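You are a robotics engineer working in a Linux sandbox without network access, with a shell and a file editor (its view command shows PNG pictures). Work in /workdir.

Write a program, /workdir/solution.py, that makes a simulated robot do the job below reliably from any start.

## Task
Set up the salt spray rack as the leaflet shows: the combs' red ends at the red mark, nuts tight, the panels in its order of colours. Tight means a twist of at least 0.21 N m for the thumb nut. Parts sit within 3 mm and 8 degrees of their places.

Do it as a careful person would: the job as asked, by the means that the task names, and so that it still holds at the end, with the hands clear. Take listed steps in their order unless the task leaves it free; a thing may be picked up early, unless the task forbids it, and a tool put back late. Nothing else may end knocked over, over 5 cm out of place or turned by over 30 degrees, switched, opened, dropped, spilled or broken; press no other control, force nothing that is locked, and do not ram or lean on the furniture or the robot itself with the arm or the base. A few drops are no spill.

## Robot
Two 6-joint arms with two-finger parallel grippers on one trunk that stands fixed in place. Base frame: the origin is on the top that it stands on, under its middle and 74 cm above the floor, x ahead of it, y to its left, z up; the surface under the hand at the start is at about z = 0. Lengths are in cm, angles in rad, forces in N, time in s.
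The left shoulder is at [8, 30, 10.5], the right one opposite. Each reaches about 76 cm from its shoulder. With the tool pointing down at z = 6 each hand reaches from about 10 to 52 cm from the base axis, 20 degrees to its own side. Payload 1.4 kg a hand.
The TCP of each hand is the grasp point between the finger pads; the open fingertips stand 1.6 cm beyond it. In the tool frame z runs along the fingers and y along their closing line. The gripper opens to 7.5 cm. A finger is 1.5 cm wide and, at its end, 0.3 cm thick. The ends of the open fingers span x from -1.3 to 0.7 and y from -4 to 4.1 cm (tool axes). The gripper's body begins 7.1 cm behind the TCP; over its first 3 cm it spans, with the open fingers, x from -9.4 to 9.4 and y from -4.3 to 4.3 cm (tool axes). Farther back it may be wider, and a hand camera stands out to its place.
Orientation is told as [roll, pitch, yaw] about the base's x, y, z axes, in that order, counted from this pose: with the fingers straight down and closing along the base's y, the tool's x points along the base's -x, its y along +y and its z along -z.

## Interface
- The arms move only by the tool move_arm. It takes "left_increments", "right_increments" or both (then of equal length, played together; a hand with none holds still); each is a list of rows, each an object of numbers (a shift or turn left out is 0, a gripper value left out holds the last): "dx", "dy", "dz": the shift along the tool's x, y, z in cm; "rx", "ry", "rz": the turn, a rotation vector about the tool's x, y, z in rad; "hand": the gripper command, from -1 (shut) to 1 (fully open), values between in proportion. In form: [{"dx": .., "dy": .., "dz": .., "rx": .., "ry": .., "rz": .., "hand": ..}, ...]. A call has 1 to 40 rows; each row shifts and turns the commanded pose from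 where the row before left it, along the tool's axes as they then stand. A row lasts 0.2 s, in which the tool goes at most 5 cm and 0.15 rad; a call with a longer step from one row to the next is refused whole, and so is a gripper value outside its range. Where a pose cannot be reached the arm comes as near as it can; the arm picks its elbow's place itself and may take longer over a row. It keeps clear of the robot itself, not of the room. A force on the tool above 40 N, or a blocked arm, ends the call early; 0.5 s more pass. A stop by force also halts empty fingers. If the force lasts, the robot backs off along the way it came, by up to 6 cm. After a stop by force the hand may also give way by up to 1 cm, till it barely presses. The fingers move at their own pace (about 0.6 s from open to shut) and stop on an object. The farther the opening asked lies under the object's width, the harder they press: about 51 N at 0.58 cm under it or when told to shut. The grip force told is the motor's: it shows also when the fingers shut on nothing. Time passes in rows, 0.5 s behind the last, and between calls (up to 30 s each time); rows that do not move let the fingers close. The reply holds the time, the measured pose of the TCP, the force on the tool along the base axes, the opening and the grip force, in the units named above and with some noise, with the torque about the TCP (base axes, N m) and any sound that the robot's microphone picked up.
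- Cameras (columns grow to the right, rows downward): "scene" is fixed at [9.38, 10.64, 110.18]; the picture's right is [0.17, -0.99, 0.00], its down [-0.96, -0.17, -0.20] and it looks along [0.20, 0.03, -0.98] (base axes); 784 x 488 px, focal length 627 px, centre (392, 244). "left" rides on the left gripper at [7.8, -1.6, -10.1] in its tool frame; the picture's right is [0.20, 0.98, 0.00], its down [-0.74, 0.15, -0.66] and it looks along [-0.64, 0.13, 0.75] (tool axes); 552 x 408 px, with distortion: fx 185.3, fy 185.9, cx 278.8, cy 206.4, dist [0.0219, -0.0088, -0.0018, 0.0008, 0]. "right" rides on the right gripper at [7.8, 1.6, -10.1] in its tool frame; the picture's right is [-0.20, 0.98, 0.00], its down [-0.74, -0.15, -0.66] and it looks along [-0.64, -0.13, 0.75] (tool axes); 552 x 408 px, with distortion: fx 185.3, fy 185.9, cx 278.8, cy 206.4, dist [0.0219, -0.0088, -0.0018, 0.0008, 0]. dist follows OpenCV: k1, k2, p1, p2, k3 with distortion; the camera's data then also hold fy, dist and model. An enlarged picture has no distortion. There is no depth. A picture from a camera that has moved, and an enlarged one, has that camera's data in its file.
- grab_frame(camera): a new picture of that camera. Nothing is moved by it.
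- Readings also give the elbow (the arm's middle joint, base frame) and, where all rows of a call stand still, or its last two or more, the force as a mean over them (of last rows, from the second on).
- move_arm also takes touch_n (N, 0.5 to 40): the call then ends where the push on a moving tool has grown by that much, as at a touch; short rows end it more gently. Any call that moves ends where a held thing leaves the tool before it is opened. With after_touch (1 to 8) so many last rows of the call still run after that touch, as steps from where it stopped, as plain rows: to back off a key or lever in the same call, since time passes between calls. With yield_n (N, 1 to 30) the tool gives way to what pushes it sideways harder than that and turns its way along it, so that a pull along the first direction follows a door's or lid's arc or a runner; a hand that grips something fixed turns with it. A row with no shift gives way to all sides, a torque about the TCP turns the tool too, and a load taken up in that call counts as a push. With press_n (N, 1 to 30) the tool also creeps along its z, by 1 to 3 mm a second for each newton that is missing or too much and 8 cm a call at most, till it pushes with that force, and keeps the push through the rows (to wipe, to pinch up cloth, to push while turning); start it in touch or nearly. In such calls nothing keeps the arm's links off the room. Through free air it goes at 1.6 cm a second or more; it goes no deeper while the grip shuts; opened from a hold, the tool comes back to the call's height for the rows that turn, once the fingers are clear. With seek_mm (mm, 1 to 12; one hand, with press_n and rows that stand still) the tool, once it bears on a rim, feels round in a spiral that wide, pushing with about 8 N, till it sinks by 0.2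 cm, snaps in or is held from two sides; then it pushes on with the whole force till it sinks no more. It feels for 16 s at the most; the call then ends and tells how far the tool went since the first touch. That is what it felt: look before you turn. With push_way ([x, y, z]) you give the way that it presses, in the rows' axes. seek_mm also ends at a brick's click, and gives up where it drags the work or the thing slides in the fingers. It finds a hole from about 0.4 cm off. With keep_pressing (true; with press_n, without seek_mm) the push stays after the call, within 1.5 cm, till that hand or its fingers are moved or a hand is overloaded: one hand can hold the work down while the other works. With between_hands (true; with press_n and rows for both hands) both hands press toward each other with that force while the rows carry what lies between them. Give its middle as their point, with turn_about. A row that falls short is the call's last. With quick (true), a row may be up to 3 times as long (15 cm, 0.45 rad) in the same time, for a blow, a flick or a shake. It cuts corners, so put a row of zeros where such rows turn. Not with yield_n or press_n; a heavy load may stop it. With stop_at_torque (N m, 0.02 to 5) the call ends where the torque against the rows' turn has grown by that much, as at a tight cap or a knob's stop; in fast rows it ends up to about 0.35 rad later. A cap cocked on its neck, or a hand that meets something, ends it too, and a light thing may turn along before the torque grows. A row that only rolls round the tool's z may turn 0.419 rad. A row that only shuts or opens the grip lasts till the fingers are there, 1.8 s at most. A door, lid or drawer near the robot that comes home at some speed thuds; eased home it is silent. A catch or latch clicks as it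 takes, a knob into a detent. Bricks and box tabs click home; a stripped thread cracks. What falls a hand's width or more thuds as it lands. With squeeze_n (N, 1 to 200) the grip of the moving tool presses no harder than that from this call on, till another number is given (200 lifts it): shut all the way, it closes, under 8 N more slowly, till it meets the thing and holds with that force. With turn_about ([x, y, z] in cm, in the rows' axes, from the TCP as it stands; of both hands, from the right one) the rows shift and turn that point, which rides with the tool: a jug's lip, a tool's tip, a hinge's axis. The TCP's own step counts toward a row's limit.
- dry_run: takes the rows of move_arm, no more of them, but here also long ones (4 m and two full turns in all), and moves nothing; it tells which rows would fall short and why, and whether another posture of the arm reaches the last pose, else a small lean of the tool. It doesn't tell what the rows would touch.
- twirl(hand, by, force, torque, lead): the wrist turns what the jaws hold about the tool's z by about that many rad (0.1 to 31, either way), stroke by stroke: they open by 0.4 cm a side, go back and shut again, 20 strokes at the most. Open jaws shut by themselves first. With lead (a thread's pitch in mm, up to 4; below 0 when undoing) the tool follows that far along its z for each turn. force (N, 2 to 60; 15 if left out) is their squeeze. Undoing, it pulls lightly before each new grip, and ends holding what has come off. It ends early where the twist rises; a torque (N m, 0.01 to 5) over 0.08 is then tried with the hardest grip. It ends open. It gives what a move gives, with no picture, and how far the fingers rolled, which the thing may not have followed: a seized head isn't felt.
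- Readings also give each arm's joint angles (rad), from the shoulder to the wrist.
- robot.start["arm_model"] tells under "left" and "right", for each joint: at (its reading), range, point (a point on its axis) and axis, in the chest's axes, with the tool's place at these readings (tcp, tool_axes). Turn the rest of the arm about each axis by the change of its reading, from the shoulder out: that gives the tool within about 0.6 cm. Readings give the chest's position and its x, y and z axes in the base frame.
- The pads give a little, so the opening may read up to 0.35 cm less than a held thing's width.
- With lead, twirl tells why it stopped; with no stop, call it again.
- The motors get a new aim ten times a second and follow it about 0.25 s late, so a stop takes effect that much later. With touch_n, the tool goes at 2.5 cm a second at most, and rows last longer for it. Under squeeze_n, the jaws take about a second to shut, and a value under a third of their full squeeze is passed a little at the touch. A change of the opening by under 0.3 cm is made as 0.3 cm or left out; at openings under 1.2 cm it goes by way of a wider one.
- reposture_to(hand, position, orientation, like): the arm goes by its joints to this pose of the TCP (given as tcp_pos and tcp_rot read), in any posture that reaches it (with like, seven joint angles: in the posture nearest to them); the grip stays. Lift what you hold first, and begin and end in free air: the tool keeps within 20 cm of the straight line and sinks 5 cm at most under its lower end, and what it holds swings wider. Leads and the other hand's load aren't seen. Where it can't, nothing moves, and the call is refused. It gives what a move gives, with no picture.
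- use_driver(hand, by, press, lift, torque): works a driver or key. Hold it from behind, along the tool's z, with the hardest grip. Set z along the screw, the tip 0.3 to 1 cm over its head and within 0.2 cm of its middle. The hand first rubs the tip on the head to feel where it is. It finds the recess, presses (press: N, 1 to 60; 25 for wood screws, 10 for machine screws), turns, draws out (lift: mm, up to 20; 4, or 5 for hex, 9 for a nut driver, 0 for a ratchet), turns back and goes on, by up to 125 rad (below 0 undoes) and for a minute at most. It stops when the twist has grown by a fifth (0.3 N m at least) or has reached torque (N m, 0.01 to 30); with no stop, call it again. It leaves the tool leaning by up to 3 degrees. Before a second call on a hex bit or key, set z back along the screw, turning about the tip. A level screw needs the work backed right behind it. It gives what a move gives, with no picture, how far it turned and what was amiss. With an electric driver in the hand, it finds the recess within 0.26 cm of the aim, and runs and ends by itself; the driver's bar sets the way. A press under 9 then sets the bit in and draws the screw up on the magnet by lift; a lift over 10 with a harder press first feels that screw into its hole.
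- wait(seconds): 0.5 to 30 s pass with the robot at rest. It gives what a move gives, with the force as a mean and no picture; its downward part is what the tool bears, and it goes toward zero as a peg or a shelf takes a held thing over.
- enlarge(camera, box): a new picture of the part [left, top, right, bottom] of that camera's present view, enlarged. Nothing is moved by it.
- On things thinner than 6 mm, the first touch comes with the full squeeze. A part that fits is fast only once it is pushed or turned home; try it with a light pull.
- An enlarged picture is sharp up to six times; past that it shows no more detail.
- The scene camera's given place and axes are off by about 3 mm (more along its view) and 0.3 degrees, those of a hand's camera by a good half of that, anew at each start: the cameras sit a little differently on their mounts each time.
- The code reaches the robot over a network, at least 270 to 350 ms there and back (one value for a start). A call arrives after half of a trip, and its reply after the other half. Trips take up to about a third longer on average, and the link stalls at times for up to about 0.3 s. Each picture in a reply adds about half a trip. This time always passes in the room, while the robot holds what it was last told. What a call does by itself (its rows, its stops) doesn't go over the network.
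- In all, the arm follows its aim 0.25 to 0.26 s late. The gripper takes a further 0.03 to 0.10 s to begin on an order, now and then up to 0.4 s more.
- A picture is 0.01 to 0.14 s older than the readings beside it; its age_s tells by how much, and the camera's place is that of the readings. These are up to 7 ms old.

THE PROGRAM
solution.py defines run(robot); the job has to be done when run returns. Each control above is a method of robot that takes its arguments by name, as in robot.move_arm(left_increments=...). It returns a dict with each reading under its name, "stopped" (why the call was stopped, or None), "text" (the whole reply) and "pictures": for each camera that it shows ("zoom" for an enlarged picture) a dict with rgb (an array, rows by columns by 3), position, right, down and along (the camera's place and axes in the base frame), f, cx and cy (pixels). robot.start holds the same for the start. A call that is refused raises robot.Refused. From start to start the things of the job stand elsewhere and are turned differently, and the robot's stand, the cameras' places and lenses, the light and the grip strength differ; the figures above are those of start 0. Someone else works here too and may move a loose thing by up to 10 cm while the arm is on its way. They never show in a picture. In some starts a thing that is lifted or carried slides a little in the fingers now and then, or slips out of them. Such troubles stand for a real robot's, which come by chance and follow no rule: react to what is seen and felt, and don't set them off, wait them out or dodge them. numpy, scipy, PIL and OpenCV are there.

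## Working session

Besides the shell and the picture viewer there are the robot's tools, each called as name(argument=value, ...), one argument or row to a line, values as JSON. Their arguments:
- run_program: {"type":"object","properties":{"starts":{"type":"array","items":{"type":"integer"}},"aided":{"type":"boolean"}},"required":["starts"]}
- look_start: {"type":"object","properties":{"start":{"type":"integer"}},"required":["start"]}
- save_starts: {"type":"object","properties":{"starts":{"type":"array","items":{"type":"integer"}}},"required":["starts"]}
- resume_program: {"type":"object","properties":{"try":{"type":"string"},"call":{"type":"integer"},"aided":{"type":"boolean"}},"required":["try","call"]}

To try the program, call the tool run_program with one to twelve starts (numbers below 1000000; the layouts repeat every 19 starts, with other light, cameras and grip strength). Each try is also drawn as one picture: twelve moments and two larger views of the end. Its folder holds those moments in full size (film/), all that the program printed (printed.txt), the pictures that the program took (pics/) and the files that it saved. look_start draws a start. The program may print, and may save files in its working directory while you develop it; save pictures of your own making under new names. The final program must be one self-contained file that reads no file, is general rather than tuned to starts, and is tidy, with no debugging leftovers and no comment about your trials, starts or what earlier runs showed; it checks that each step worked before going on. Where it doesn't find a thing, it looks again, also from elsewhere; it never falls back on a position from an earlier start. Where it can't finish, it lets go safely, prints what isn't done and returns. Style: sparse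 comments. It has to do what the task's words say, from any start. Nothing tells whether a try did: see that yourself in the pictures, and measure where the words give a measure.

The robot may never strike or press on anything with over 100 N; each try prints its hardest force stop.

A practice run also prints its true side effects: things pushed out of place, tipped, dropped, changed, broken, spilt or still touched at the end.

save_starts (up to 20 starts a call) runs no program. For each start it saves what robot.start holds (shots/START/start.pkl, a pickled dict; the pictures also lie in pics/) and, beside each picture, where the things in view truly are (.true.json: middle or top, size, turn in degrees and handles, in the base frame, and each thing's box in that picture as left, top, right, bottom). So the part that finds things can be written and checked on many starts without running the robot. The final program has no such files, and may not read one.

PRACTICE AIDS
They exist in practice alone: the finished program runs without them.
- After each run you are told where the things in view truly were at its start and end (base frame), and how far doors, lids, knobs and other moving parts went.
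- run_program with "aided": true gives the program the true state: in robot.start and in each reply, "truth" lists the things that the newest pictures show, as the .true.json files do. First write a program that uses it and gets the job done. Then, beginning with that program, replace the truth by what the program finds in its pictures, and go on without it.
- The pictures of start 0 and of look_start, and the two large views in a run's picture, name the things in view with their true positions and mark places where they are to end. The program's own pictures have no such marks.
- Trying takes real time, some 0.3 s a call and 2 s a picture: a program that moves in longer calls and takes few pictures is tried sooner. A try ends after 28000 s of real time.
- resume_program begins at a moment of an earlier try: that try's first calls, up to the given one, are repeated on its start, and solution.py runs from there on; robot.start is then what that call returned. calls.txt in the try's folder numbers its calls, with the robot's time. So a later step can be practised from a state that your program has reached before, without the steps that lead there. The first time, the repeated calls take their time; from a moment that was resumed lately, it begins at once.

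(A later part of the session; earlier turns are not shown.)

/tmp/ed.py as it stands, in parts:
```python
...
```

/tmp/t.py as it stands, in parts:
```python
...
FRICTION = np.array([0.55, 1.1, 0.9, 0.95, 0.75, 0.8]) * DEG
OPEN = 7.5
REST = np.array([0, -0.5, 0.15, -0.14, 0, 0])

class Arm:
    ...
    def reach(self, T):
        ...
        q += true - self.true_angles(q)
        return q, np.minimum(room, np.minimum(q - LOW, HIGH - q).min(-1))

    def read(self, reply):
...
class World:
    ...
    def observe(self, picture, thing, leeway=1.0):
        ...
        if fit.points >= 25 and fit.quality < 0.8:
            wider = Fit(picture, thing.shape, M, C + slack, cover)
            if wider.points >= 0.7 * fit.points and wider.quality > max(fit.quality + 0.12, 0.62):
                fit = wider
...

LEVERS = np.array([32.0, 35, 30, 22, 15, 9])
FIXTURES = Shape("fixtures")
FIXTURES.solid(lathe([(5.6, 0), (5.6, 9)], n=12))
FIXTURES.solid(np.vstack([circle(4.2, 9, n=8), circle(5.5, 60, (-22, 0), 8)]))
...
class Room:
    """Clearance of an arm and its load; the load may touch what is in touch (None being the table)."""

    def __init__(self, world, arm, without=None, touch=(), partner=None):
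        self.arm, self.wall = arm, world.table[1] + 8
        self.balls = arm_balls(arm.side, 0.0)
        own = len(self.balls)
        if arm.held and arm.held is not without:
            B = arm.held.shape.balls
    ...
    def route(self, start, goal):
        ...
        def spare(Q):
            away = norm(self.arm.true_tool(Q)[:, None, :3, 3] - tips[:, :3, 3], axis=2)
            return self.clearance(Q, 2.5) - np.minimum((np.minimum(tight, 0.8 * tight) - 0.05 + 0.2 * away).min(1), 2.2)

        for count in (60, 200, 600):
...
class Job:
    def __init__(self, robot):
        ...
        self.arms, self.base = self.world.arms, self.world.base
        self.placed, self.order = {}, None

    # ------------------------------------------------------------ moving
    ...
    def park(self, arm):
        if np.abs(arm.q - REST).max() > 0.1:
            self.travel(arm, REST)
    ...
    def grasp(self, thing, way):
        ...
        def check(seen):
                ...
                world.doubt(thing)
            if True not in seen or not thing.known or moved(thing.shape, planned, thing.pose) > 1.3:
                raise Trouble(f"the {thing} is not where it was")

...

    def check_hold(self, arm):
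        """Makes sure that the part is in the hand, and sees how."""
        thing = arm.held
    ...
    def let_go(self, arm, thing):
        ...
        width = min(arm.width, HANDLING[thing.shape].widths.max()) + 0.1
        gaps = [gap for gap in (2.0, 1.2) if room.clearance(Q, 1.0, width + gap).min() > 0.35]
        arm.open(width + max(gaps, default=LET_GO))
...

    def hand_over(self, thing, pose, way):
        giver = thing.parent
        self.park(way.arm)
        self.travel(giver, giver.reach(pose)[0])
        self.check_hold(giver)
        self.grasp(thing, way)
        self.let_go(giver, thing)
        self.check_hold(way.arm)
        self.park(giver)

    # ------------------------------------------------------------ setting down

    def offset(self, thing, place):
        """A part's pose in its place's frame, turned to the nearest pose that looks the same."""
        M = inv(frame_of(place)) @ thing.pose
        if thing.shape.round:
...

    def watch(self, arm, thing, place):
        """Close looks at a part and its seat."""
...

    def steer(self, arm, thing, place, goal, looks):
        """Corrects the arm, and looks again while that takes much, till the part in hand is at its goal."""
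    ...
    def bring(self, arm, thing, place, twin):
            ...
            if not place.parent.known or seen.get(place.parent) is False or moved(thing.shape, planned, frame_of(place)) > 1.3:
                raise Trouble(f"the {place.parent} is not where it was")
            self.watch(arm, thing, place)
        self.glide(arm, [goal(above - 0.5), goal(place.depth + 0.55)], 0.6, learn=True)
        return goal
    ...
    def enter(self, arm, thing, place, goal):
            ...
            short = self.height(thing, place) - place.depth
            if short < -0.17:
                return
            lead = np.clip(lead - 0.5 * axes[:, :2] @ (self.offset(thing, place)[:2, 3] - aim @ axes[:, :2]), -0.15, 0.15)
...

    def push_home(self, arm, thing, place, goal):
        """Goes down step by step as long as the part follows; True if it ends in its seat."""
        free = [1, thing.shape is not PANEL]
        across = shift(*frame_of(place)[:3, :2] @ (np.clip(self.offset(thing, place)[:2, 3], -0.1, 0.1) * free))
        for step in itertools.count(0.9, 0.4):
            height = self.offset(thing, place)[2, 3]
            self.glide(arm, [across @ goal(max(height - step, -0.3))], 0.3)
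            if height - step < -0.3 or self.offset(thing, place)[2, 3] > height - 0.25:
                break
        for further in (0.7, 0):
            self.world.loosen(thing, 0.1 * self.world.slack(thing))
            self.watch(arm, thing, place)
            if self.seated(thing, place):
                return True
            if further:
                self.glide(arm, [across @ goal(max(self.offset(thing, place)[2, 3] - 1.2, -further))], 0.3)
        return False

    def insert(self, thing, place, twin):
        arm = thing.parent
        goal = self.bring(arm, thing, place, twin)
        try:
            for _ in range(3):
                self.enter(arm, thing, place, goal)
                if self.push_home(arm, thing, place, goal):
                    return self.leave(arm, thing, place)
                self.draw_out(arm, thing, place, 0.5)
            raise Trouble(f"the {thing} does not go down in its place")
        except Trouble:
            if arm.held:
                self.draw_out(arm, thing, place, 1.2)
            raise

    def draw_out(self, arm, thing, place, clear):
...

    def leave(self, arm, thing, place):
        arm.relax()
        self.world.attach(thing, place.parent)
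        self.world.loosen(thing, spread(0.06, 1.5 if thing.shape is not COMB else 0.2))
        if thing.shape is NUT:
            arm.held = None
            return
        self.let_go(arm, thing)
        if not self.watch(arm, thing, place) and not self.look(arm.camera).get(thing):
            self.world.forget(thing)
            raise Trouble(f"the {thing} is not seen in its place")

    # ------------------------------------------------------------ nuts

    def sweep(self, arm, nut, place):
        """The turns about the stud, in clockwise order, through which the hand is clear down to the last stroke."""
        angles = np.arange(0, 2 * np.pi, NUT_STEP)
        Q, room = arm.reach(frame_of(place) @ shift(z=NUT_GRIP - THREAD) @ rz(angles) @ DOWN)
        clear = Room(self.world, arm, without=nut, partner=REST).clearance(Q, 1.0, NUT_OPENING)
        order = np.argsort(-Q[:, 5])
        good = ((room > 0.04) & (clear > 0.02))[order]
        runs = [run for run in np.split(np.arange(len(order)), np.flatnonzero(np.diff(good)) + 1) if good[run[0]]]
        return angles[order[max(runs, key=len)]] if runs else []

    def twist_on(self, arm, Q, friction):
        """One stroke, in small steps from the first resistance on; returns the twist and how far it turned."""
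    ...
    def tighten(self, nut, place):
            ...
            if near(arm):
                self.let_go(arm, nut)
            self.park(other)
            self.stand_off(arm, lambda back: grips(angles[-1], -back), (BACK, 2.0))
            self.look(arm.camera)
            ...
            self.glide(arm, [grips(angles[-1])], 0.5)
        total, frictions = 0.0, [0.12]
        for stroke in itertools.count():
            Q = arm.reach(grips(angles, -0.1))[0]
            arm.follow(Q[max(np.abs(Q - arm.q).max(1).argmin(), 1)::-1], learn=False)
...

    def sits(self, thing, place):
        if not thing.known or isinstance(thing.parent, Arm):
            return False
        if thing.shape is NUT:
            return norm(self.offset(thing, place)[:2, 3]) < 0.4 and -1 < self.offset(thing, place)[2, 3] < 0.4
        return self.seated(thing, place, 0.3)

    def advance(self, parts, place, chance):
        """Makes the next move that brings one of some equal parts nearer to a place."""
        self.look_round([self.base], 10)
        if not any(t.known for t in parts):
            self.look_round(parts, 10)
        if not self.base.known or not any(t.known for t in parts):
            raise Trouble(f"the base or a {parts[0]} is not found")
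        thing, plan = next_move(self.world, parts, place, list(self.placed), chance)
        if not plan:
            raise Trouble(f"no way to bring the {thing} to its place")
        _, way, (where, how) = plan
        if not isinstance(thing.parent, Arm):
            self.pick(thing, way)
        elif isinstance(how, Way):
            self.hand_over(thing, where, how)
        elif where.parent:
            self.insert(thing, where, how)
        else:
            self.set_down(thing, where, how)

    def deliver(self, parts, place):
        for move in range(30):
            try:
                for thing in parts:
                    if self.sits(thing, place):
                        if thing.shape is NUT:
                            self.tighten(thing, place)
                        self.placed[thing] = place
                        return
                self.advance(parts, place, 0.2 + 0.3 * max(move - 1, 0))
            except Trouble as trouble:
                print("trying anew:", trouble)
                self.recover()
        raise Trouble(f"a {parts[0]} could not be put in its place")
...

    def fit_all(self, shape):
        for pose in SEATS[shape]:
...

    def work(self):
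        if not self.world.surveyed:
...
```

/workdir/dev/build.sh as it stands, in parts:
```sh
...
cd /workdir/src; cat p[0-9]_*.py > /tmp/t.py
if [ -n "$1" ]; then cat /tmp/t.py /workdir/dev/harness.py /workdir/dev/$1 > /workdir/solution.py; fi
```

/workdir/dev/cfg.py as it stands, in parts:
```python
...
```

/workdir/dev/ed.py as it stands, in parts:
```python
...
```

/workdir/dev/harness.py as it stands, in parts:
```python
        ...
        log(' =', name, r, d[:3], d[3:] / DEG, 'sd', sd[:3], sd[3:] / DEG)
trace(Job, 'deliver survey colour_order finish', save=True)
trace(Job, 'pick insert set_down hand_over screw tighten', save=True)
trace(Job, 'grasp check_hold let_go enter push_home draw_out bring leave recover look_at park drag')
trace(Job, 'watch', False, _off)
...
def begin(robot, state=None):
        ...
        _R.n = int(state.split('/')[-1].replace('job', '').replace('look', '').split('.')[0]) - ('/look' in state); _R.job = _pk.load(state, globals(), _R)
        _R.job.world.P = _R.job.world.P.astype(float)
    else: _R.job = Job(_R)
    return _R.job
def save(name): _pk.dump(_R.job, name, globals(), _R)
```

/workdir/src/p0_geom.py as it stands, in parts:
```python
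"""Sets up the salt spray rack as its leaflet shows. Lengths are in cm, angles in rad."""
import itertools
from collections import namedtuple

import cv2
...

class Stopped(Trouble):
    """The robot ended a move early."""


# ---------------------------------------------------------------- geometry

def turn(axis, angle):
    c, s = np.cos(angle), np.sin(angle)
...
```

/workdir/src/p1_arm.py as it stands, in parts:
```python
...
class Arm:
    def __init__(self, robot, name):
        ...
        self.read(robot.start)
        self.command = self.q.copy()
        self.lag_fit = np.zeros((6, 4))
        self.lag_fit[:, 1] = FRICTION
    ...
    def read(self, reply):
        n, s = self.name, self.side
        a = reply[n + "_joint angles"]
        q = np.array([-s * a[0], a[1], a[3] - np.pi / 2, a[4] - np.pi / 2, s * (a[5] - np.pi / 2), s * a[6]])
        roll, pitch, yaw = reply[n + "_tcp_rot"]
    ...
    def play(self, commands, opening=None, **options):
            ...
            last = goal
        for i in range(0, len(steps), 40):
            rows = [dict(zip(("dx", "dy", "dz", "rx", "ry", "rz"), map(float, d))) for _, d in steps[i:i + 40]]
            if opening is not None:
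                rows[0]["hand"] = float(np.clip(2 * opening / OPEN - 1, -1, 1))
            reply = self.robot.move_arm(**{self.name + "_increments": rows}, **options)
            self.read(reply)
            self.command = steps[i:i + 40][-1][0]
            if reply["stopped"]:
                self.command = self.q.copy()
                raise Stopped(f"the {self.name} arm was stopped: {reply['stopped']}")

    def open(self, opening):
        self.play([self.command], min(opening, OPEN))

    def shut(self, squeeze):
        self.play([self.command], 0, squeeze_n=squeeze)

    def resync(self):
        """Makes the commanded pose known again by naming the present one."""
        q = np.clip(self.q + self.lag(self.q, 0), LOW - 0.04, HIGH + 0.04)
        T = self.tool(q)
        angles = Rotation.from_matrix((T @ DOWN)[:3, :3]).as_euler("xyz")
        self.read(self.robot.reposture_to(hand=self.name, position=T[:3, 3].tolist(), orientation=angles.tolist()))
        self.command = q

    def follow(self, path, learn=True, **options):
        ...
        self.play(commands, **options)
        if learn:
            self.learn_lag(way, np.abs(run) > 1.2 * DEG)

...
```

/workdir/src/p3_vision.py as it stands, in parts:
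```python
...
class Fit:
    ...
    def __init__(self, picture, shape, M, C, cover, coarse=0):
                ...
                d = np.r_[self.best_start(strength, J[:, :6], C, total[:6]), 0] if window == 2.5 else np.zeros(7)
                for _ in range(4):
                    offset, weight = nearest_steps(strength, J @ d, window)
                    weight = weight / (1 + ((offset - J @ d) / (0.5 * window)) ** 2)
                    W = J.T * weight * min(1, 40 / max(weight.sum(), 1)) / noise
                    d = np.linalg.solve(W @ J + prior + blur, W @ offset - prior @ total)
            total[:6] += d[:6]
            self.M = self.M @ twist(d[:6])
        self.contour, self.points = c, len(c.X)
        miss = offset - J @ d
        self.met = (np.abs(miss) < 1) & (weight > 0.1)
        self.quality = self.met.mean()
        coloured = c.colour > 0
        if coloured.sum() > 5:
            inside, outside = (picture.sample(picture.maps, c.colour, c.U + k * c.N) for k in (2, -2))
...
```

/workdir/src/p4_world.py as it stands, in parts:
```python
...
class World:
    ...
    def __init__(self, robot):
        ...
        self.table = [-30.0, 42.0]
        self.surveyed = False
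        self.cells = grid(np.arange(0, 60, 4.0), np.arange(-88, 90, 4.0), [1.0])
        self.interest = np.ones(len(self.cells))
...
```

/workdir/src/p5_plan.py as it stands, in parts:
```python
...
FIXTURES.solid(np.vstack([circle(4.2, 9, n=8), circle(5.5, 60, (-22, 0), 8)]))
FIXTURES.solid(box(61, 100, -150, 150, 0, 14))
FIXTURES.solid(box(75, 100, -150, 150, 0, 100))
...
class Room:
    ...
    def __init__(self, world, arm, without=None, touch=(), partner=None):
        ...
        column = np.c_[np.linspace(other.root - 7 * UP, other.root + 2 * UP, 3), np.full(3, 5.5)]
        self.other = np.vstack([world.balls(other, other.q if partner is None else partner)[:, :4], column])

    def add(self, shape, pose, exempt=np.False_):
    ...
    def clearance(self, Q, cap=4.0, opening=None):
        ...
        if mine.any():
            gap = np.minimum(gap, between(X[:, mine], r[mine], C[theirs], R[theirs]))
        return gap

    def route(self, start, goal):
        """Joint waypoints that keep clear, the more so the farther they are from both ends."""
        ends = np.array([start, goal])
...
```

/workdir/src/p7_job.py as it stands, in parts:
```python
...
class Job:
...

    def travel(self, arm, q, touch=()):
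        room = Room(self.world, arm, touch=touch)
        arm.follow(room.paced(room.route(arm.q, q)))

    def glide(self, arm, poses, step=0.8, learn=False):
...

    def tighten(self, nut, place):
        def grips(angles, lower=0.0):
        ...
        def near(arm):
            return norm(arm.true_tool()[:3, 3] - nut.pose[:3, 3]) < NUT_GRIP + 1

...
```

```bash
cd /workdir/dev; cat > /tmp/e.py <<'E'
from ed import *
sub('p0','import itertools\n','import itertools\nimport re\n')
sub('p0','''class Stopped(Trouble):
    """The robot ended a move early."""
''','''class Stopped(Trouble):
    """The robot ended a move early."""


class Barred(Trouble):
    """The robot would keep from a move, to stay clear of itself."""
''')
sub('p1','''        self.command = self.q.copy()
        self.lag_fit''','''        self.command, self.synced, self.barred = self.q.copy(), False, []
        self.lag_fit''')
sub('p1','''        a = reply[n + "_joint angles"]
''','''        a = self.angles = list(reply[n + "_joint angles"])
''')
between('p1','        for i in range(0, len(steps), 40):','    def open(self','''        for i in range(0, len(steps), 40):
            Q, D = zip(*steps[i:i + 40])
            rows = [dict(zip(("dx", "dy", "dz", "rx", "ry", "rz"), map(float, d))) for d in D]
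            if np.abs(Q - self.command).max() > 3 * DEG:
                self.rehearse(rows, Q)
            if opening is not None:
                rows[0]["hand"] = float(np.clip(2 * opening / OPEN - 1, -1, 1))
            reply = self.robot.move_arm(**{self.name + "_increments": rows}, **options)
            self.read(reply)
            self.command = Q[-1]
            if reply["stopped"]:
                self.command, self.synced = self.q.copy(), False
                raise Stopped(f"the {self.name} arm was stopped: {reply['stopped']}")

    def rehearse(self, rows, Q):
        short = re.search(r"fall short: row (\\d+)", self.robot.dry_run(**{self.name + "_increments": rows})["text"])
        if short:
            self.barred = self.barred[-7:] + [Q[min(int(short[1]), len(Q) - 1)]]
            raise Barred(f"the {self.name} arm would fall short")

''')
sub('p1','''        angles = Rotation.from_matrix((T @ DOWN)[:3, :3]).as_euler("xyz")
        self.read(self.robot.reposture_to(hand=self.name, position=T[:3, 3].tolist(), orientation=angles.tolist()))
        self.command = q
''','''        turns = Rotation.from_matrix((T @ DOWN)[:3, :3]).as_euler("xyz")
        try:
            self.read(self.robot.reposture_to(hand=self.name, position=T[:3, 3].tolist(), orientation=turns.tolist(),
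                                              like=self.angles))
            self.command, self.synced = q, True
        except self.robot.Refused:
            self.synced = False
''')
sub('p1','''        if learn:
            self.learn_lag(way, np.abs(run) > 1.2 * DEG)''','''        if learn and np.abs(self.q - path[-1]).max() < 2.5 * DEG:
            self.learn_lag(way, np.abs(run) > 1.2 * DEG)''')
sub('p5','''FIXTURES.solid(box(61''','''FIXTURES.solid(lathe([(3, 54), (3, 70)], n=8))
FIXTURES.solid(box(61''')
sub('p5','''        self.other = np.vstack([world.balls(other, other.q if partner is None else partner)[:, :4], column])
''','''        B = world.balls(other, other.q if partner is None else partner)
        B[:, 3] += np.where(B[:, 4] < 6, 2.0, 0 if world.passing and partner is None else 2.0)
        self.other = np.vstack([B[:, :4], column])
''')
sub('p5','''            gap = np.minimum(gap, between(X[:, mine], r[mine], C[theirs], R[theirs]))
        return gap
''','''            gap = np.minimum(gap, between(X[:, mine], r[mine], C[theirs], R[theirs]))
        for q in self.arm.barred:
            gap = np.minimum(gap, norm((np.atleast_2d(Q) - q) * LEVERS, axis=1) - 2.5)
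        return gap
''')
sub('p4','''        self.surveyed = False
''','''        self.surveyed = self.passing = False
''')
sub('p7','''        room = Room(self.world, arm, touch=touch)
        arm.follow(room.paced(room.route(arm.q, q)))
''','''        for _ in range(4):
            if not arm.synced:
                arm.resync()
            room = Room(self.world, arm)
            try:
                arm.follow(room.paced(room.route(arm.q, q)))
            except Barred:
                continue
            if np.abs(arm.q - q).max() < 2.5 * DEG:
                return
            arm.synced = False
        raise Trouble(f"the {arm.name} arm does not get there")
''')
sub('p7','def travel(self, arm, q, touch=()):','def travel(self, arm, q):')
E
python /tmp/e.py; grep -n "touch" /workdir/src/*.py | grep -v '"""' | head -20; grep -n "exempt\|carried\|on_table" /workdir/src/p5* /workdir/src/p6*
```

```text
/workdir/src/p5_plan.py:28:    def __init__(self, world, arm, without=None, touch=(), partner=None):
/workdir/src/p5_plan.py:43:                self.add(thing.shape, thing.pose, self.carried & (thing in touch))
/workdir/src/p5_plan.py:44:        self.on_table = None in touch
/workdir/src/p7_job.py:338:            # The camera judges distance worst, so a touch at the wrong height tells of an error along its view.
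/workdir/src/p5_plan.py:36:        self.carried, self.solids = index >= own, []
/workdir/src/p5_plan.py:43:                self.add(thing.shape, thing.pose, self.carried & (thing in touch))
/workdir/src/p5_plan.py:44:        self.on_table = None in touch
/workdir/src/p5_plan.py:51:    def add(self, shape, pose, exempt=np.False_):
/workdir/src/p5_plan.py:54:            self.solids.append((S @ inv(pose), V.min(0), V.max(0), exempt))
/workdir/src/p5_plan.py:65:    def gaps(self, X, r, cap, exempting=True):
/workdir/src/p5_plan.py:69:        for planes, lo, hi, exempt in self.solids:
/workdir/src/p5_plan.py:70:            near = np.flatnonzero(((high > lo) & (low < hi)).all(1) & ~(exempt if exempting else np.False_))
/workdir/src/p5_plan.py:82:        height = X[..., 2] - r + 99 * (self.carried & self.on_table)
/workdir/src/p6_grips.py:208:        gap = self.rooms[self.world.arms[0]].gaps(X, balls[:, 3], 3.0, exempting=False)
/workdir/src/p6_grips.py:262:            i, carried = k[n], apply(A[k[n]] @ inv(self.grips[a[k[n]]]), h.shape.balls[:, :3])
/workdir/src/p6_grips.py:265:            if min(*alone, give.gaps(carried[None], h.shape.balls[:, 3], 2.0, exempting=False)[0]) > 1.5:
```

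```bash
cd /workdir/dev; cat > /tmp/e.py <<'E'
from ed import *
sub('p5','''        for q in self.arm.barred:
            gap = np.minimum(gap, norm((np.atleast_2d(Q) - q) * LEVERS, axis=1) - 2.5)
''','')
sub('p5','''LEVERS = np.array([32.0, 35, 30, 22, 15, 9])
''','')
sub('p1','OPEN = 7.5\n','LEVERS = np.array([32.0, 35, 30, 22, 15, 9])\nOPEN = 7.5\n')
sub('p1','''        return q, np.minimum(room, np.minimum(q - LOW, HIGH - q).min(-1))
''','''        return q, np.where(self.bars(q), -1, np.minimum(room, np.minimum(q - LOW, HIGH - q).min(-1)))

    def bars(self, Q):
        """Which postures are close to one that the robot has kept from."""
        close = np.zeros(Q.shape[:-1], bool)
        for q in self.barred:
            close |= norm((Q - q) * LEVERS, axis=-1) < min(3.0, 0.7 * norm((self.q - q) * LEVERS))
        return close
''')
sub('p5','''    """Clearance of an arm and its load; the load may touch what is in touch (None being the table)."""

    def __init__(self, world, arm, without=None, touch=(), partner=None):''','''    """Clearance of an arm and its load, with the other arm where it is or at the partner's joint angles."""

    def __init__(self, world, arm, without=None, partner=None):''')
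sub('p5','''        own = len(self.balls)
''','')
sub('p5','''        self.carried, self.solids = index >= own, []
''','''        self.solids = []
''')
sub('p5','''thing.pose, self.carried & (thing in touch))
        self.on_table = None in touch
''','''thing.pose)
''')
sub('p5','def gaps(self, X, r, cap, exempting=True):','def gaps(self, X, r, cap):')
sub('p5','~(exempt if exempting else np.False_))','~exempt)')
sub('p5',' + 99 * (self.carried & self.on_table)','')
sub('p6',', exempting=False','',0)
sub('p5','''            return self.clearance(Q, 2.5) - np.minimum((np.minimum(tight, 0.8 * tight) - 0.05 + 0.2 * away).min(1), 2.2)
''','''            wanted = np.minimum((np.minimum(tight, 0.8 * tight) - 0.05 + 0.2 * away).min(1), 2.2)
            return np.where(self.arm.bars(Q), -1, self.clearance(Q, 2.5) - wanted)
''')
sub('p5','''        B[:, 3] += np.where(B[:, 4] < 6, 2.0, 0 if world.passing and partner is None else 2.0)
''','''        B[:, 3] += 2.0 * ((B[:, 4] < 6) | (not world.passing))
''')
sub('p7','np.abs(arm.q - REST).max() > 0.1:','np.abs(arm.q - REST).max() > 0.06:')
between('p7','    def hand_over(self','    # ------------------------------------------------------------ setting down','''    def hand_over(self, thing, pose, way):
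        giver = thing.parent
        self.park(way.arm)
        self.travel(giver, giver.reach(pose)[0])
        self.check_hold(giver)
        self.world.passing = True
        try:
            self.grasp(thing, way)
            self.let_go(giver, thing)
            self.check_hold(way.arm)
        finally:
            self.park(giver if way.arm.held else way.arm)
            self.world.passing = False

''')
sub('p7','for gap in (2.0, 1.2) if','for gap in (2.8, 2.0, 1.2) if')

# observe: coarse retry
sub('p4','''            wider = Fit(picture, thing.shape, M, C + slack, cover)
''','''            wider = max((Fit(picture, thing.shape, M, C + slack, cover, coarse) for coarse in {0, 4 * (picture.focal[0] > 400)}),
                        key=lambda f: f.quality * (f.points >= 0.7 * fit.points))
''')
between('p7','    def watch(self','    def steer(self','''    def watch(self, arm, thing, place, width=1.0):
        """Close looks at a part and its seat."""
        things = [place.parent, *self.world.children(place.parent), *([thing] if thing.parent is arm else [])]
        F = frame_of(place) @ shift(z=place.depth)
        spots = {COMB: [(-11, 0, 1, 5), (11, 0, 1, 5)], PANEL: [(0, 0, 1.5, 5)], FUNNEL: [(0, 0, 1.5, 5)]}
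        seen = [self.look(arm.camera, around(apply(F, np.array([s[:3]]))[0], width * s[3]), things)
                for s in spots.get(thing.shape, [(0, 0, 0, 4.5)])]
        return any(s.get(thing) for s in seen)

''')
sub('p7','''                raise Trouble(f"the {place.parent} is not where it was")
            self.watch(arm, thing, place)
''','''                raise Trouble(f"the {place.parent} is not where it was")
            self.watch(arm, thing, place, 1 if thing.shape is COMB else 1.8)
''')
sub('p7','            if short < -0.17:\n','            if short < (-0.33 if thing.shape is CYLINDER else -0.17):\n')
between('p7','    def push_home(self','    def insert(self','''    def push_home(self, arm, thing, place, goal):
        """Goes down step by step as long as the part follows; True if it ends in its seat."""
        slides = thing.shape is PANEL
        across = shift(*frame_of(place)[:3, :2] @ (np.clip(self.offset(thing, place)[:2, 3], -0.1, 0.1) * [1, not slides]))
        lowest = 0.25 if slides else -0.3
        for step in itertools.count(0.9, 0.4):
            height = self.offset(thing, place)[2, 3]
            self.glide(arm, [across @ goal(max(height - step, lowest))], 0.3)
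            if height - step < lowest or self.offset(thing, place)[2, 3] > height - 0.25:
                break
        if slides and self.offset(thing, place)[2, 3] < 1:
            self.line_up(arm, thing, place, lambda: across @ goal(lowest))
        for further in (0.7, 0):
            self.world.loosen(thing, 0.1 * self.world.slack(thing))
            arm.travel += 0.1
            self.watch(arm, thing, place)
            if self.seated(thing, place):
                return True
            if further:
                self.glide(arm, [across @ goal(max(self.offset(thing, place)[2, 3] - 1.2, -further))], 0.3)
        return False

    def line_up(self, arm, panel, slot, goal):
        """Slides a panel to the middle of its slot, just off the bottom, and sets it down."""
        for attempt in range(5):
            self.watch(arm, panel, slot)
            if abs(self.offset(panel, slot)[1, 3]) < 0.07 + 0.02 * attempt:
                break
            arm.settle(arm.reach(goal())[0], panel.local, np.array([0.2, 0.05, 0.15, DEG, 2 * DEG, 2 * DEG]), 5)
        drop = max(self.offset(panel, slot)[2, 3], 0) + 0.15
        arm.follow([arm.q + arm.lowering(arm.q, panel.local[None, :3, 3], drop)], learn=False)

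''')
between('p7','    def leave(self','    # ------------------------------------------------------------ nuts','''    def leave(self, arm, thing, place):
        world = self.world
        arm.relax()
        world.attach(thing, place.parent)
        if thing.shape is PANEL:
            lean = 2.8 * DEG * (place.parent is self.base)  # it leans on by the play of its slot
            pose = place.pose @ shift(-lean, self.offset(thing, place)[1, 3]) @ ry(lean)
            world.put(thing, place.parent, pose, spread([0.05, 0.08, 0.04], [0.3, 0.7, 0.4]))
        else:
            world.loosen(thing, spread(0.06, {COMB: 0.2, FUNNEL: 3}.get(thing.shape, 1.5)))
        if thing.shape is NUT:
            arm.held = None
            return
        self.let_go(arm, thing)
        if not self.watch(arm, thing, place) and not self.find_again(arm, thing):
            world.forget(thing)
            raise Trouble(f"the {thing} is not seen in its place")

    def find_again(self, arm, thing):
        """Seeks a part around its supposed place, with ever more leeway."""
        middle = apply(thing.pose, thing.shape.balls[:, :3]).mean(0)
        pictures = [self.world.shoot(arm.camera, points) for points in (None, around(middle, 8))]
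        return any(self.world.observe(picture, thing, leeway) for leeway in (1, 4, 10) for picture in pictures)

''')
sub('p7','''    def check_hold(self, arm):
        """Makes sure that the part is in the hand, and sees how."""''','''    def check_hold(self, arm):
        """Makes sure that the part is in the hand, and sees how."""''')

# tighten: always let go
sub('p7','''        total, frictions = 0.0, [0.12]
        for stroke in itertools.count():
            Q = arm.reach(grips(angles, -0.1))[0]''','''        total, frictions, self.turning = 0.0, [0.12], (arm, nut)
        for stroke in itertools.count():
            if not arm.synced:
                arm.resync()
            Q = arm.reach(grips(angles, -0.1))[0]''')
sub('p7','''        self.let_go(arm, nut)
        self.world.loosen(nut, spread([0.02, 0.02, 0.15], 0.3))''','''        self.let_go(arm, nut)
        self.turning = None
        self.world.loosen(nut, spread([0.02, 0.02, 0.15], 0.3))''')
sub('p7','        self.placed, self.order = {}, None\n','        self.placed, self.order, self.turning = {}, None, None\n')

between('p7','    def sits(self','    def fit_all(self','''    def sits(self, thing, place):
        if not thing.known or isinstance(thing.parent, Arm):
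            return False
        if thing.shape is NUT:
            return norm(self.offset(thing, place)[:2, 3]) < 0.4 and -1 < self.offset(thing, place)[2, 3] < 0.4
        return self.seated(thing, place, 0.22 if thing.shape is PANEL else 0.3)

    def advance(self, parts, place, chance):
        """Makes the next move that brings one of some equal parts nearer to a place."""
        self.look_round([self.base], 10)
        if not any(t.known for t in parts):
            self.look_round(parts, 10)
        if not self.base.known or not any(t.known for t in parts):
            raise Trouble(f"the base or a {parts[0]} is not found")
        thing, plan = next_move(self.world, parts, place, list(self.placed), chance)
        if not plan:
            raise Trouble(f"no way to bring the {thing} to its place")
        self.carry_out(thing, plan)

    def carry_out(self, thing, plan):
        _, way, (where, how) = plan
        if not isinstance(thing.parent, Arm):
            self.pick(thing, way)
        elif isinstance(how, Way):
            self.hand_over(thing, where, how)
        elif where.parent:
            self.insert(thing, where, how)
        else:
            self.set_down(thing, where, how)

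    def put_aside(self):
        for arm in self.arms:
            if arm.held and (plan := Planner(self.world, arm.held, 0.5).aside(frame_of(self.base_middle)[:3, 3])):
                self.carry_out(arm.held, plan)

    def deliver(self, parts, place):
        troubles = 0
        for move in range(30):
            try:
                for thing in parts:
                    if self.sits(thing, place):
                        if thing.shape is NUT:
                            self.tighten(thing, place)
                        self.placed[thing] = place
                        return
                if troubles > 2:
                    troubles = 0
                    self.put_aside()
                self.advance(parts, place, 0.2 + 0.3 * max(move - 1, 0))
            except Trouble as trouble:
                print("trying anew:", trouble)
                self.recover()
                troubles = troubles + 1 if any(arm.held for arm in self.arms) else 0
        raise Trouble(f"a {parts[0]} could not be put in its place")

    def recover(self):
        """Finds out what the hands still hold, and looks for what is lost."""
        for _ in range(3):
            try:
                if self.turning:
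                    self.let_go(*self.turning)
                    self.turning = None
                for arm in self.arms:
                    thing = arm.held
                    if thing and thing.parent is not arm:
                        self.let_go(arm, thing)
                    elif thing and not self.holds(arm):
                        print(f"the {thing} has left the hand")
                        arm.held = None
                        self.world.forget(thing)
                        self.look(arm.camera)
                if not all(t.known for t in self.world.things):
                    self.look(self.world.cameras["scene"])
                    self.look_round([t for t in self.world.things if t.last is not None], 3)
                return
            except Trouble as trouble:
                print("trying anew:", trouble)

    def holds(self, arm):
        arm.play([arm.command])
        return arm.width > max(HANDLING[arm.held.shape].widths[arm.family] - 0.6, 0.04)

''')
sub('p7','Planner(self.world, arm.held, 0.5).aside(frame_of(self.base_middle)[:3, 3])','Planner(self.world, arm.held, 0.5).aside(arm.held.last[:3, 3])')
between('p7','    def work(self',None,'''    def inspect(self):
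        """Looks at the rack from here and there, and strikes off the parts that do not sit well."""
        for x in (-6, 6):
            self.look_at(apply(self.base.pose, np.array([[x, -1, 5]]))[0], 12)
        for thing, place in list(self.placed.items()):
            if not self.sits(thing, place):
                print(f"the {thing} does not sit well")
                del self.placed[thing]

    def missing(self):
        return [str(t) for t in self.world.things if t.shape in HANDLING and t not in self.placed]

    def work(self):
        if not self.world.surveyed:
            self.survey()
        if not self.order:
            self.colour_order()
        for _ in range(3):
            for shape in (COMB, BAR, NUT):
                self.fit_all(shape)
            self.fit_panels()
            for shape in (CYLINDER, FUNNEL):
                self.fit_all(shape)
            self.inspect()
            if not self.missing():
                return

    def stand_down(self):
        for _ in range(3):
            try:
                self.put_aside()
                for arm in self.arms:
                    self.park(arm)
                return
            except Trouble:
                self.recover()


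def run(robot):
    job = Job(robot)
    try:
        job.work()
    except Trouble as trouble:
        print("giving up:", trouble)
    job.stand_down()
    print("not done: " + ", ".join(job.missing()) if job.missing() else "the rack is set up")
''')
E
python /tmp/e.py
cat > e11.py <<'E'
STATE = None; LIMIT = 8
try: exec(open('/workdir/dev/cfg.py').read())
except FileNotFoundError: pass
def run(robot):
    job = begin(robot, STATE)
    n = [0]; rec = Job.recover
    def recover(self):
        n[0] += 1
        if n[0] > LIMIT: raise SystemExit
        rec(self)
    Job.recover = recover
    try:
        try: job.work()
        except Trouble as e: print('giving up', e, _R.n)
        job.stand_down()
    except SystemExit: print('exit', _R.n)
    print('missing', job.missing(), _R.n)
    save(f'st/job{_R.n}.pkl')
E
sed -i "s/trace(Job, 'deliver survey colour_order finish', save=True)/trace(Job, 'deliver survey colour_order inspect', save=True)/; s/look_at park drag'/look_at park line_up find_again'/" harness.py
cat pk.py; ./build.sh e11.py; python -c "exec(open('/tmp/t.py').read())"
```

```text
import pickle,io
def registry(ns):
    R={k:v for k,v in ns.items() if isinstance(v,(type,ns['Shape'])) and (not isinstance(v,type) or k in('Arm','Thing','World','Lens','Job','Place','Way','Picture','Shape','Cover','Slot'))}
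    return R
def dump(obj,f,ns,robot=None):
    R={id(v):k for k,v in registry(ns).items()}
    if robot is not None: R[id(robot)]='robot'
    class P(pickle.Pickler):
        def persistent_id(s,o): return R.get(id(o))
        def reducer_override(s,o):
            if isinstance(o,tuple) and hasattr(o,'_fields'): return type(o),tuple(o)
            return NotImplemented
    with open(f,'wb') as h: P(h,protocol=4).dump(obj)
def load(f,ns,robot=None):
    R=registry(ns); R['robot']=robot
    class U(pickle.Unpickler):
        def persistent_load(s,k): return R[k]
    return U(open(f,'rb')).load()
```

```bash
cd /workdir/dev; cat > /tmp/e.py <<'E'
from ed import *
sub('p7','''        if thing.shape is NUT:
            arm.held = None
            return
''','''        if thing.shape is NUT:
            arm.held, self.turning = None, (arm, thing)
            return
''')
sub('p7','''        self.let_go(arm, nut)
        self.turning = None
        self.world.loosen(nut''','''        self.free_nut()
        self.world.loosen(nut''')
sub('p7','''    def tighten(self, nut, place):
''','''    def free_nut(self):
        if self.turning:
            self.let_go(*self.turning)
            self.turning = None

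    def tighten(self, nut, place):
''')
sub('p7','''                if self.turning:
                    self.let_go(*self.turning)
                    self.turning = None
                for arm''','''                self.free_nut()
                for arm''')
sub('p7','''        other = self.world.other(arm)
        if near(other):
            self.let_go(other, nut)
        arm.open(NUT_OPENING)
        now = np.abs(arm.reach(grips(angles))[0] - arm.q).max(1)
        if not near(arm) or now.min() > 0.15:
            if near(arm):
                self.let_go(arm, nut)
            self.park(other)
''','''        if not near(arm) or np.abs(arm.reach(grips(angles))[0] - arm.q).max(1).min() > 0.15:
            self.free_nut()
        arm.open(NUT_OPENING)
        if not self.turning:
            self.park(self.world.other(arm))
''')
sub('p7','''            return norm(arm.true_tool()[:3, 3] - nut.pose[:3, 3]) < NUT_GRIP + 1
''','''            return self.turning == (arm, nut)
''')
sub('p7','''        self.look_round([self.base], 10)
        if not any''','''        self.free_nut()
        self.look_round([self.base], 10)
        if not any''')
sub('p7','''            if not self.sits(thing, place):
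                print(f"the {thing} does not sit well")''','''            if thing.shape in (PANEL, FUNNEL) and not self.sits(thing, place):
                print(f"the {thing} does not sit well")''')
sub('p7','''        return [str(t) for t in self.world.things if t.shape in HANDLING and t not in self.placed]''',
'''        return [t for t in self.world.things if t.shape in HANDLING and not (t in self.placed and self.sits(t, self.placed[t]))]''')
sub('p7','''            if not self.missing():
                return
''','''            if all(t in self.placed for t in self.missing()):
                return
''')
sub('p7','''", ".join(job.missing())''','''", ".join(map(str, job.missing()))''')
E
python /tmp/e.py
python - <<'E'
s=open('/workdir/dev/harness.py').read()
s=s.replace("        _R.job.world.P = _R.job.world.P.astype(float)\n","""        _R.job.world.P = _R.job.world.P.astype(float)
        for o, d in [(_R.job, dict(turning=None)), (_R.job.world, dict(passing=False))] + [(a, dict(synced=True, barred=[], angles=robot.start[a.name + '_joint angles'])) for a in _R.job.arms]:
            for k, v in d.items(): o.__dict__.setdefault(k, v)
""")
open('/workdir/dev/harness.py','w').write(s)
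s=open('/workdir/dev/e11.py').read().replace("job.missing()","list(map(str, job.missing()))")
open('/workdir/dev/e11.py','w').write(s)
E
cat > e23.py <<'E'
STATE = None
exec(open('/workdir/dev/cfg.py').read())
def run(robot):
    job = begin(robot, STATE)
    n = [0]; rec = Job.recover
    def recover(self):
        n[0] += 1
        if n[0] > 3: raise SystemExit
        rec(self)
    Job.recover = recover
    try:
        for shape in (CYLINDER, FUNNEL): job.fit_all(shape)
        job.inspect(); job.stand_down()
    except SystemExit: print('exit', _R.n)
    except Trouble as e: print('gave up', e, _R.n)
    save(f'st/job{_R.n}.pkl')
E
echo "STATE='/workdir/runs/027_start4/st/job321.pkl'" > cfg.py; ./build.sh e23.py
```

```text
(no output)
```

resume_program(
  try="027_start4",
  call=321,
)

```text
start 4: the program crashed; ended at 536 s after 5 calls; force stops 0; side effects: none; picture: runs/032_start4/film.png
truly, at the start (base frame, cm): rack base middle [31.1, 21.8, 2.5], turned -89.0 degrees; slotted comb middle [45.7, 44.0, 1.6], turned -79.0 degrees; clamp bar middle [27.8, -31.6, 0.5], turned 45.0 degrees; slotted comb middle [43.5, 7.3, 1.6], turned -89.0 degrees; clamp bar middle [34.7, -7.8, 0.5], turned 92.0 degrees; silver test panel middle [27.9, 53.1, 5.6], turned -70.0 degrees; red test panel middle [23.8, 64.4, 5.6], turned -70.0 degrees; gold test panel middle [30.7, 45.6, 5.6], turned -70.0 degrees; blue test panel middle [25.2, 60.6, 5.6], turned -70.0 degrees; black test panel middle [29.2, 49.6, 5.6], turned -70.0 degrees; green test panel middle [26.6, 56.8, 5.6], turned -70.0 degrees; fog cylinder middle [33.9, -0.2, 5.0], turned 18.0 degrees; fog funnel middle [21.9, -0.8, 3.9], turned -82.0 degrees; fog cylinder middle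 [54.3, -4.4, 5.0], turned 124.0 degrees; fog funnel middle [43.5, -19.7, 3.9], turned -154.0 degrees; thumb nut middle [13.8, -1.6, 0.8], turned 7.0 degrees
truly, at the end (base frame, cm): rack base middle [31.1, 21.8, 2.5], turned -89.0 degrees; slotted comb middle [29.6, 21.8, 3.0], turned -89.0 degrees; clamp bar middle [27.8, -31.6, 0.5], turned 45.0 degrees; slotted comb middle [25.2, 21.7, 3.0], turned -89.0 degrees; clamp bar middle [34.7, -7.8, 0.5], turned 92.0 degrees; silver test panel middle [27.1, 29.8, 6.9], turned -89.0 degrees; red test panel middle [27.4, 26.3, 6.9], turned -89.0 degrees; gold test panel middle [27.5, 22.8, 6.9], turned -89.0 degrees; blue test panel middle [27.7, 19.3, 6.9], turned -89.0 degrees; black test panel middle [27.1, 15.8, 6.9], turned -89.0 degrees; green test panel middle [27.5, 12.3, 6.9], turned -89.0 degrees; fog cylinder middle [33.9, -0.2, 5.0], turned 18.0 degrees; fog funnel middle [21.9, -0.8, 3.9], turned -82.0 degrees; fog cylinder middle [54.3, -4.4, 5.0], turned 124.0 degrees; fog funnel middle [43.5, -19.7, 3.9], turned -154.0 degrees; thumb nut middle [13.8, -1.6, 0.8], turned 7.0 degrees
orld.all(shape) if t not in self.placed], Place(self.base, pose, HANDLING[shape].depth))
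    ~~~~~~~~~~~~^^^^^^^^^^^^^^^^^^^^^^^^^^^^^^^^^^^^^^^^^^^^^^^^^^^^^^^^^^^^^^^^^^^^^^^^^^^^^^^^^^^^^^^^^^^^^^^^^^^^^^^^^^^
  File "solution.py", line 2383, in g
    try: r = f(self, *a, **k)
             ~^^^^^^^^^^^^^^^
  File "solution.py", line 2243, in deliver
    self.advance(parts, place, 0.2 + 0.3 * max(move - 1, 0))
    ~~~~~~~~~~~~^^^^^^^^^^^^^^^^^^^^^^^^^^^^^^^^^^^^^^^^^^^^
  File "solution.py", line 2212, in advance
    self.carry_out(thing, plan)
    ~~~~~~~~~~~~~~^^^^^^^^^^^^^
  File "solution.py", line 2217, in carry_out
    self.pick(thing, way)
    ~~~~~~~~~^^^^^^^^^^^^
  File "solution.py", line 2383, in g
    try: r = f(self, *a, **k)
             ~^^^^^^^^^^^^^^^
  File "solution.py", line 1919, in pick
    self.grasp(thing, way)
    ~~~~~~~~~~^^^^^^^^^^^^
  File "solution.py", line 2383, in g
    try: r = f(self, *a, **k)
             ~^^^^^^^^^^^^^^^
  File "solution.py", line 1884, in grasp
    check([self.look(arm.camera).get(thing), thing.known and close_look()])
                                                             ~~~~~~~~~~^^
  File "solution.py", line 1877, in close_look
    return self.look(arm.camera, around(goal(-1)[:3, 3], 3.5), [thing]).get(thing)
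           ~~~~~~~~~^^^^^^^^^^^^^^^^^^^^^^^^^^^^^^^^^^^^^^^^^^^^^^^^^^^
  File "solution.py", line 2383, in g
    try: r = f(self, *a, **k)
             ~^^^^^^^^^^^^^^^
  File "solution.py", line 1774, in look
    seen = self.world.review(picture, things)
  File "solution.py", line 1165, in review
    seen = {t: self.observe(picture, t) for t in (self.things if things is None else things) if t.known}
               ~~~~~~~~~~~~^^^^^^^^^^^^
  File "solution.py", line 1124, in observe
    wider = max((Fit(picture, thing.shape, M, C + slack, cover, coarse) for coarse in {0, 4 * (picture.focal[0] > 400)}),
                key=lambda f: f.quality * (f.points >= 0.7 * fit.points))
  File "solution.py", line 1124, in <genexpr>
    wider = max((Fit(picture, thing.shape, M, C + slack, cover, coarse) for coarse in {0, 4 * (picture.focal[0] > 400)}),
                 ~~~^^^^^^^^^^^^^^^^^^^^^^^^^^^^^^^^^^^^^^^^^^^^^^^^^^^
  File "solution.py", line 835, in __init__
    for window, scale in [(0, 1)] + [(2.5, coarse)] * (coarse > 0) + [(2.5, 1), (1.5, 1), (1.0, 1)]:
                                    ~~~~~~~~~~~~~~~~^~~~~~~~~~~~~~
TypeError: can't multiply sequence by non-int of type 'numpy.bool'
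```

```bash
cd /workdir/dev; python - <<'E'
from ed import *
sub('p4','for coarse in {0, 4 * (picture.focal[0] > 400)}),','for coarse in scales),')
sub('p4','''            wider = max((Fit''','''            scales = (0, 4) if picture.focal[0] > 400 else (0,)
            wider = max((Fit''')
E
./build.sh e23.py
```

```text
(no output)
```

resume_program(
  try="027_start4",
  call=321,
)

```text
start 4: the program ran to its end; ended at 1156 s after 429 calls; force stops 0; side effects: none; picture: runs/033_start4/film.png
truly, at the start (base frame, cm): rack base middle [31.1, 21.8, 2.5], turned -89.0 degrees; slotted comb middle [45.7, 44.0, 1.6], turned -79.0 degrees; clamp bar middle [27.8, -31.6, 0.5], turned 45.0 degrees; slotted comb middle [43.5, 7.3, 1.6], turned -89.0 degrees; clamp bar middle [34.7, -7.8, 0.5], turned 92.0 degrees; silver test panel middle [27.9, 53.1, 5.6], turned -70.0 degrees; red test panel middle [23.8, 64.4, 5.6], turned -70.0 degrees; gold test panel middle [30.7, 45.6, 5.6], turned -70.0 degrees; blue test panel middle [25.2, 60.6, 5.6], turned -70.0 degrees; black test panel middle [29.2, 49.6, 5.6], turned -70.0 degrees; green test panel middle [26.6, 56.8, 5.6], turned -70.0 degrees; fog cylinder middle [33.9, -0.2, 5.0], turned 18.0 degrees; fog funnel middle [21.9, -0.8, 3.9], turned -82.0 degrees; fog cylinder middle [54.3, -4.4, 5.0], turned 124.0 degrees; fog funnel middle [43.5, -19.7, 3.9], turned -154.0 degrees; thumb nut middle [13.8, -1.6, 0.8], turned 7.0 degrees
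truly, at the end (base frame, cm): rack base middle [31.1, 21.8, 2.5], turned -89.0 degrees; slotted comb middle [29.6, 21.8, 3.0], turned -89.0 degrees; clamp bar middle [27.8, -31.6, 0.5], turned 45.0 degrees; slotted comb middle [25.2, 21.7, 3.0], turned -89.0 degrees; clamp bar middle [34.7, -7.8, 0.5], turned 92.0 degrees; silver test panel middle [27.1, 29.8, 6.9], turned -89.0 degrees; red test panel middle [27.4, 26.3, 6.9], turned -89.0 degrees; gold test panel middle [27.5, 22.8, 6.9], turned -89.0 degrees; blue test panel middle [27.7, 19.3, 6.9], turned -89.0 degrees; black test panel middle [27.1, 15.8, 6.9], turned -89.0 degrees; green test panel middle [27.5, 12.3, 6.9], turned -89.0 degrees; fog funnel middle [36.0, 29.5, 11.0], turned -19.0 degrees; fog cylinder middle [36.3, 14.5, 6.4], turned 151.0 degrees; fog funnel middle [36.3, 14.5, 11.0], turned -119.0 degrees; thumb nut middle [13.8, -1.6, 0.8], turned 7.0 degrees; thumb nut middle [8.0, -7.1, 0.8], turned -145.0 degrees
trying anew: the funnel does not go down in its place
trying anew: the funnel does not go down in its place
trying anew: no clear way for the left arm
the black panel does not sit well
the blue panel does not sit well
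```

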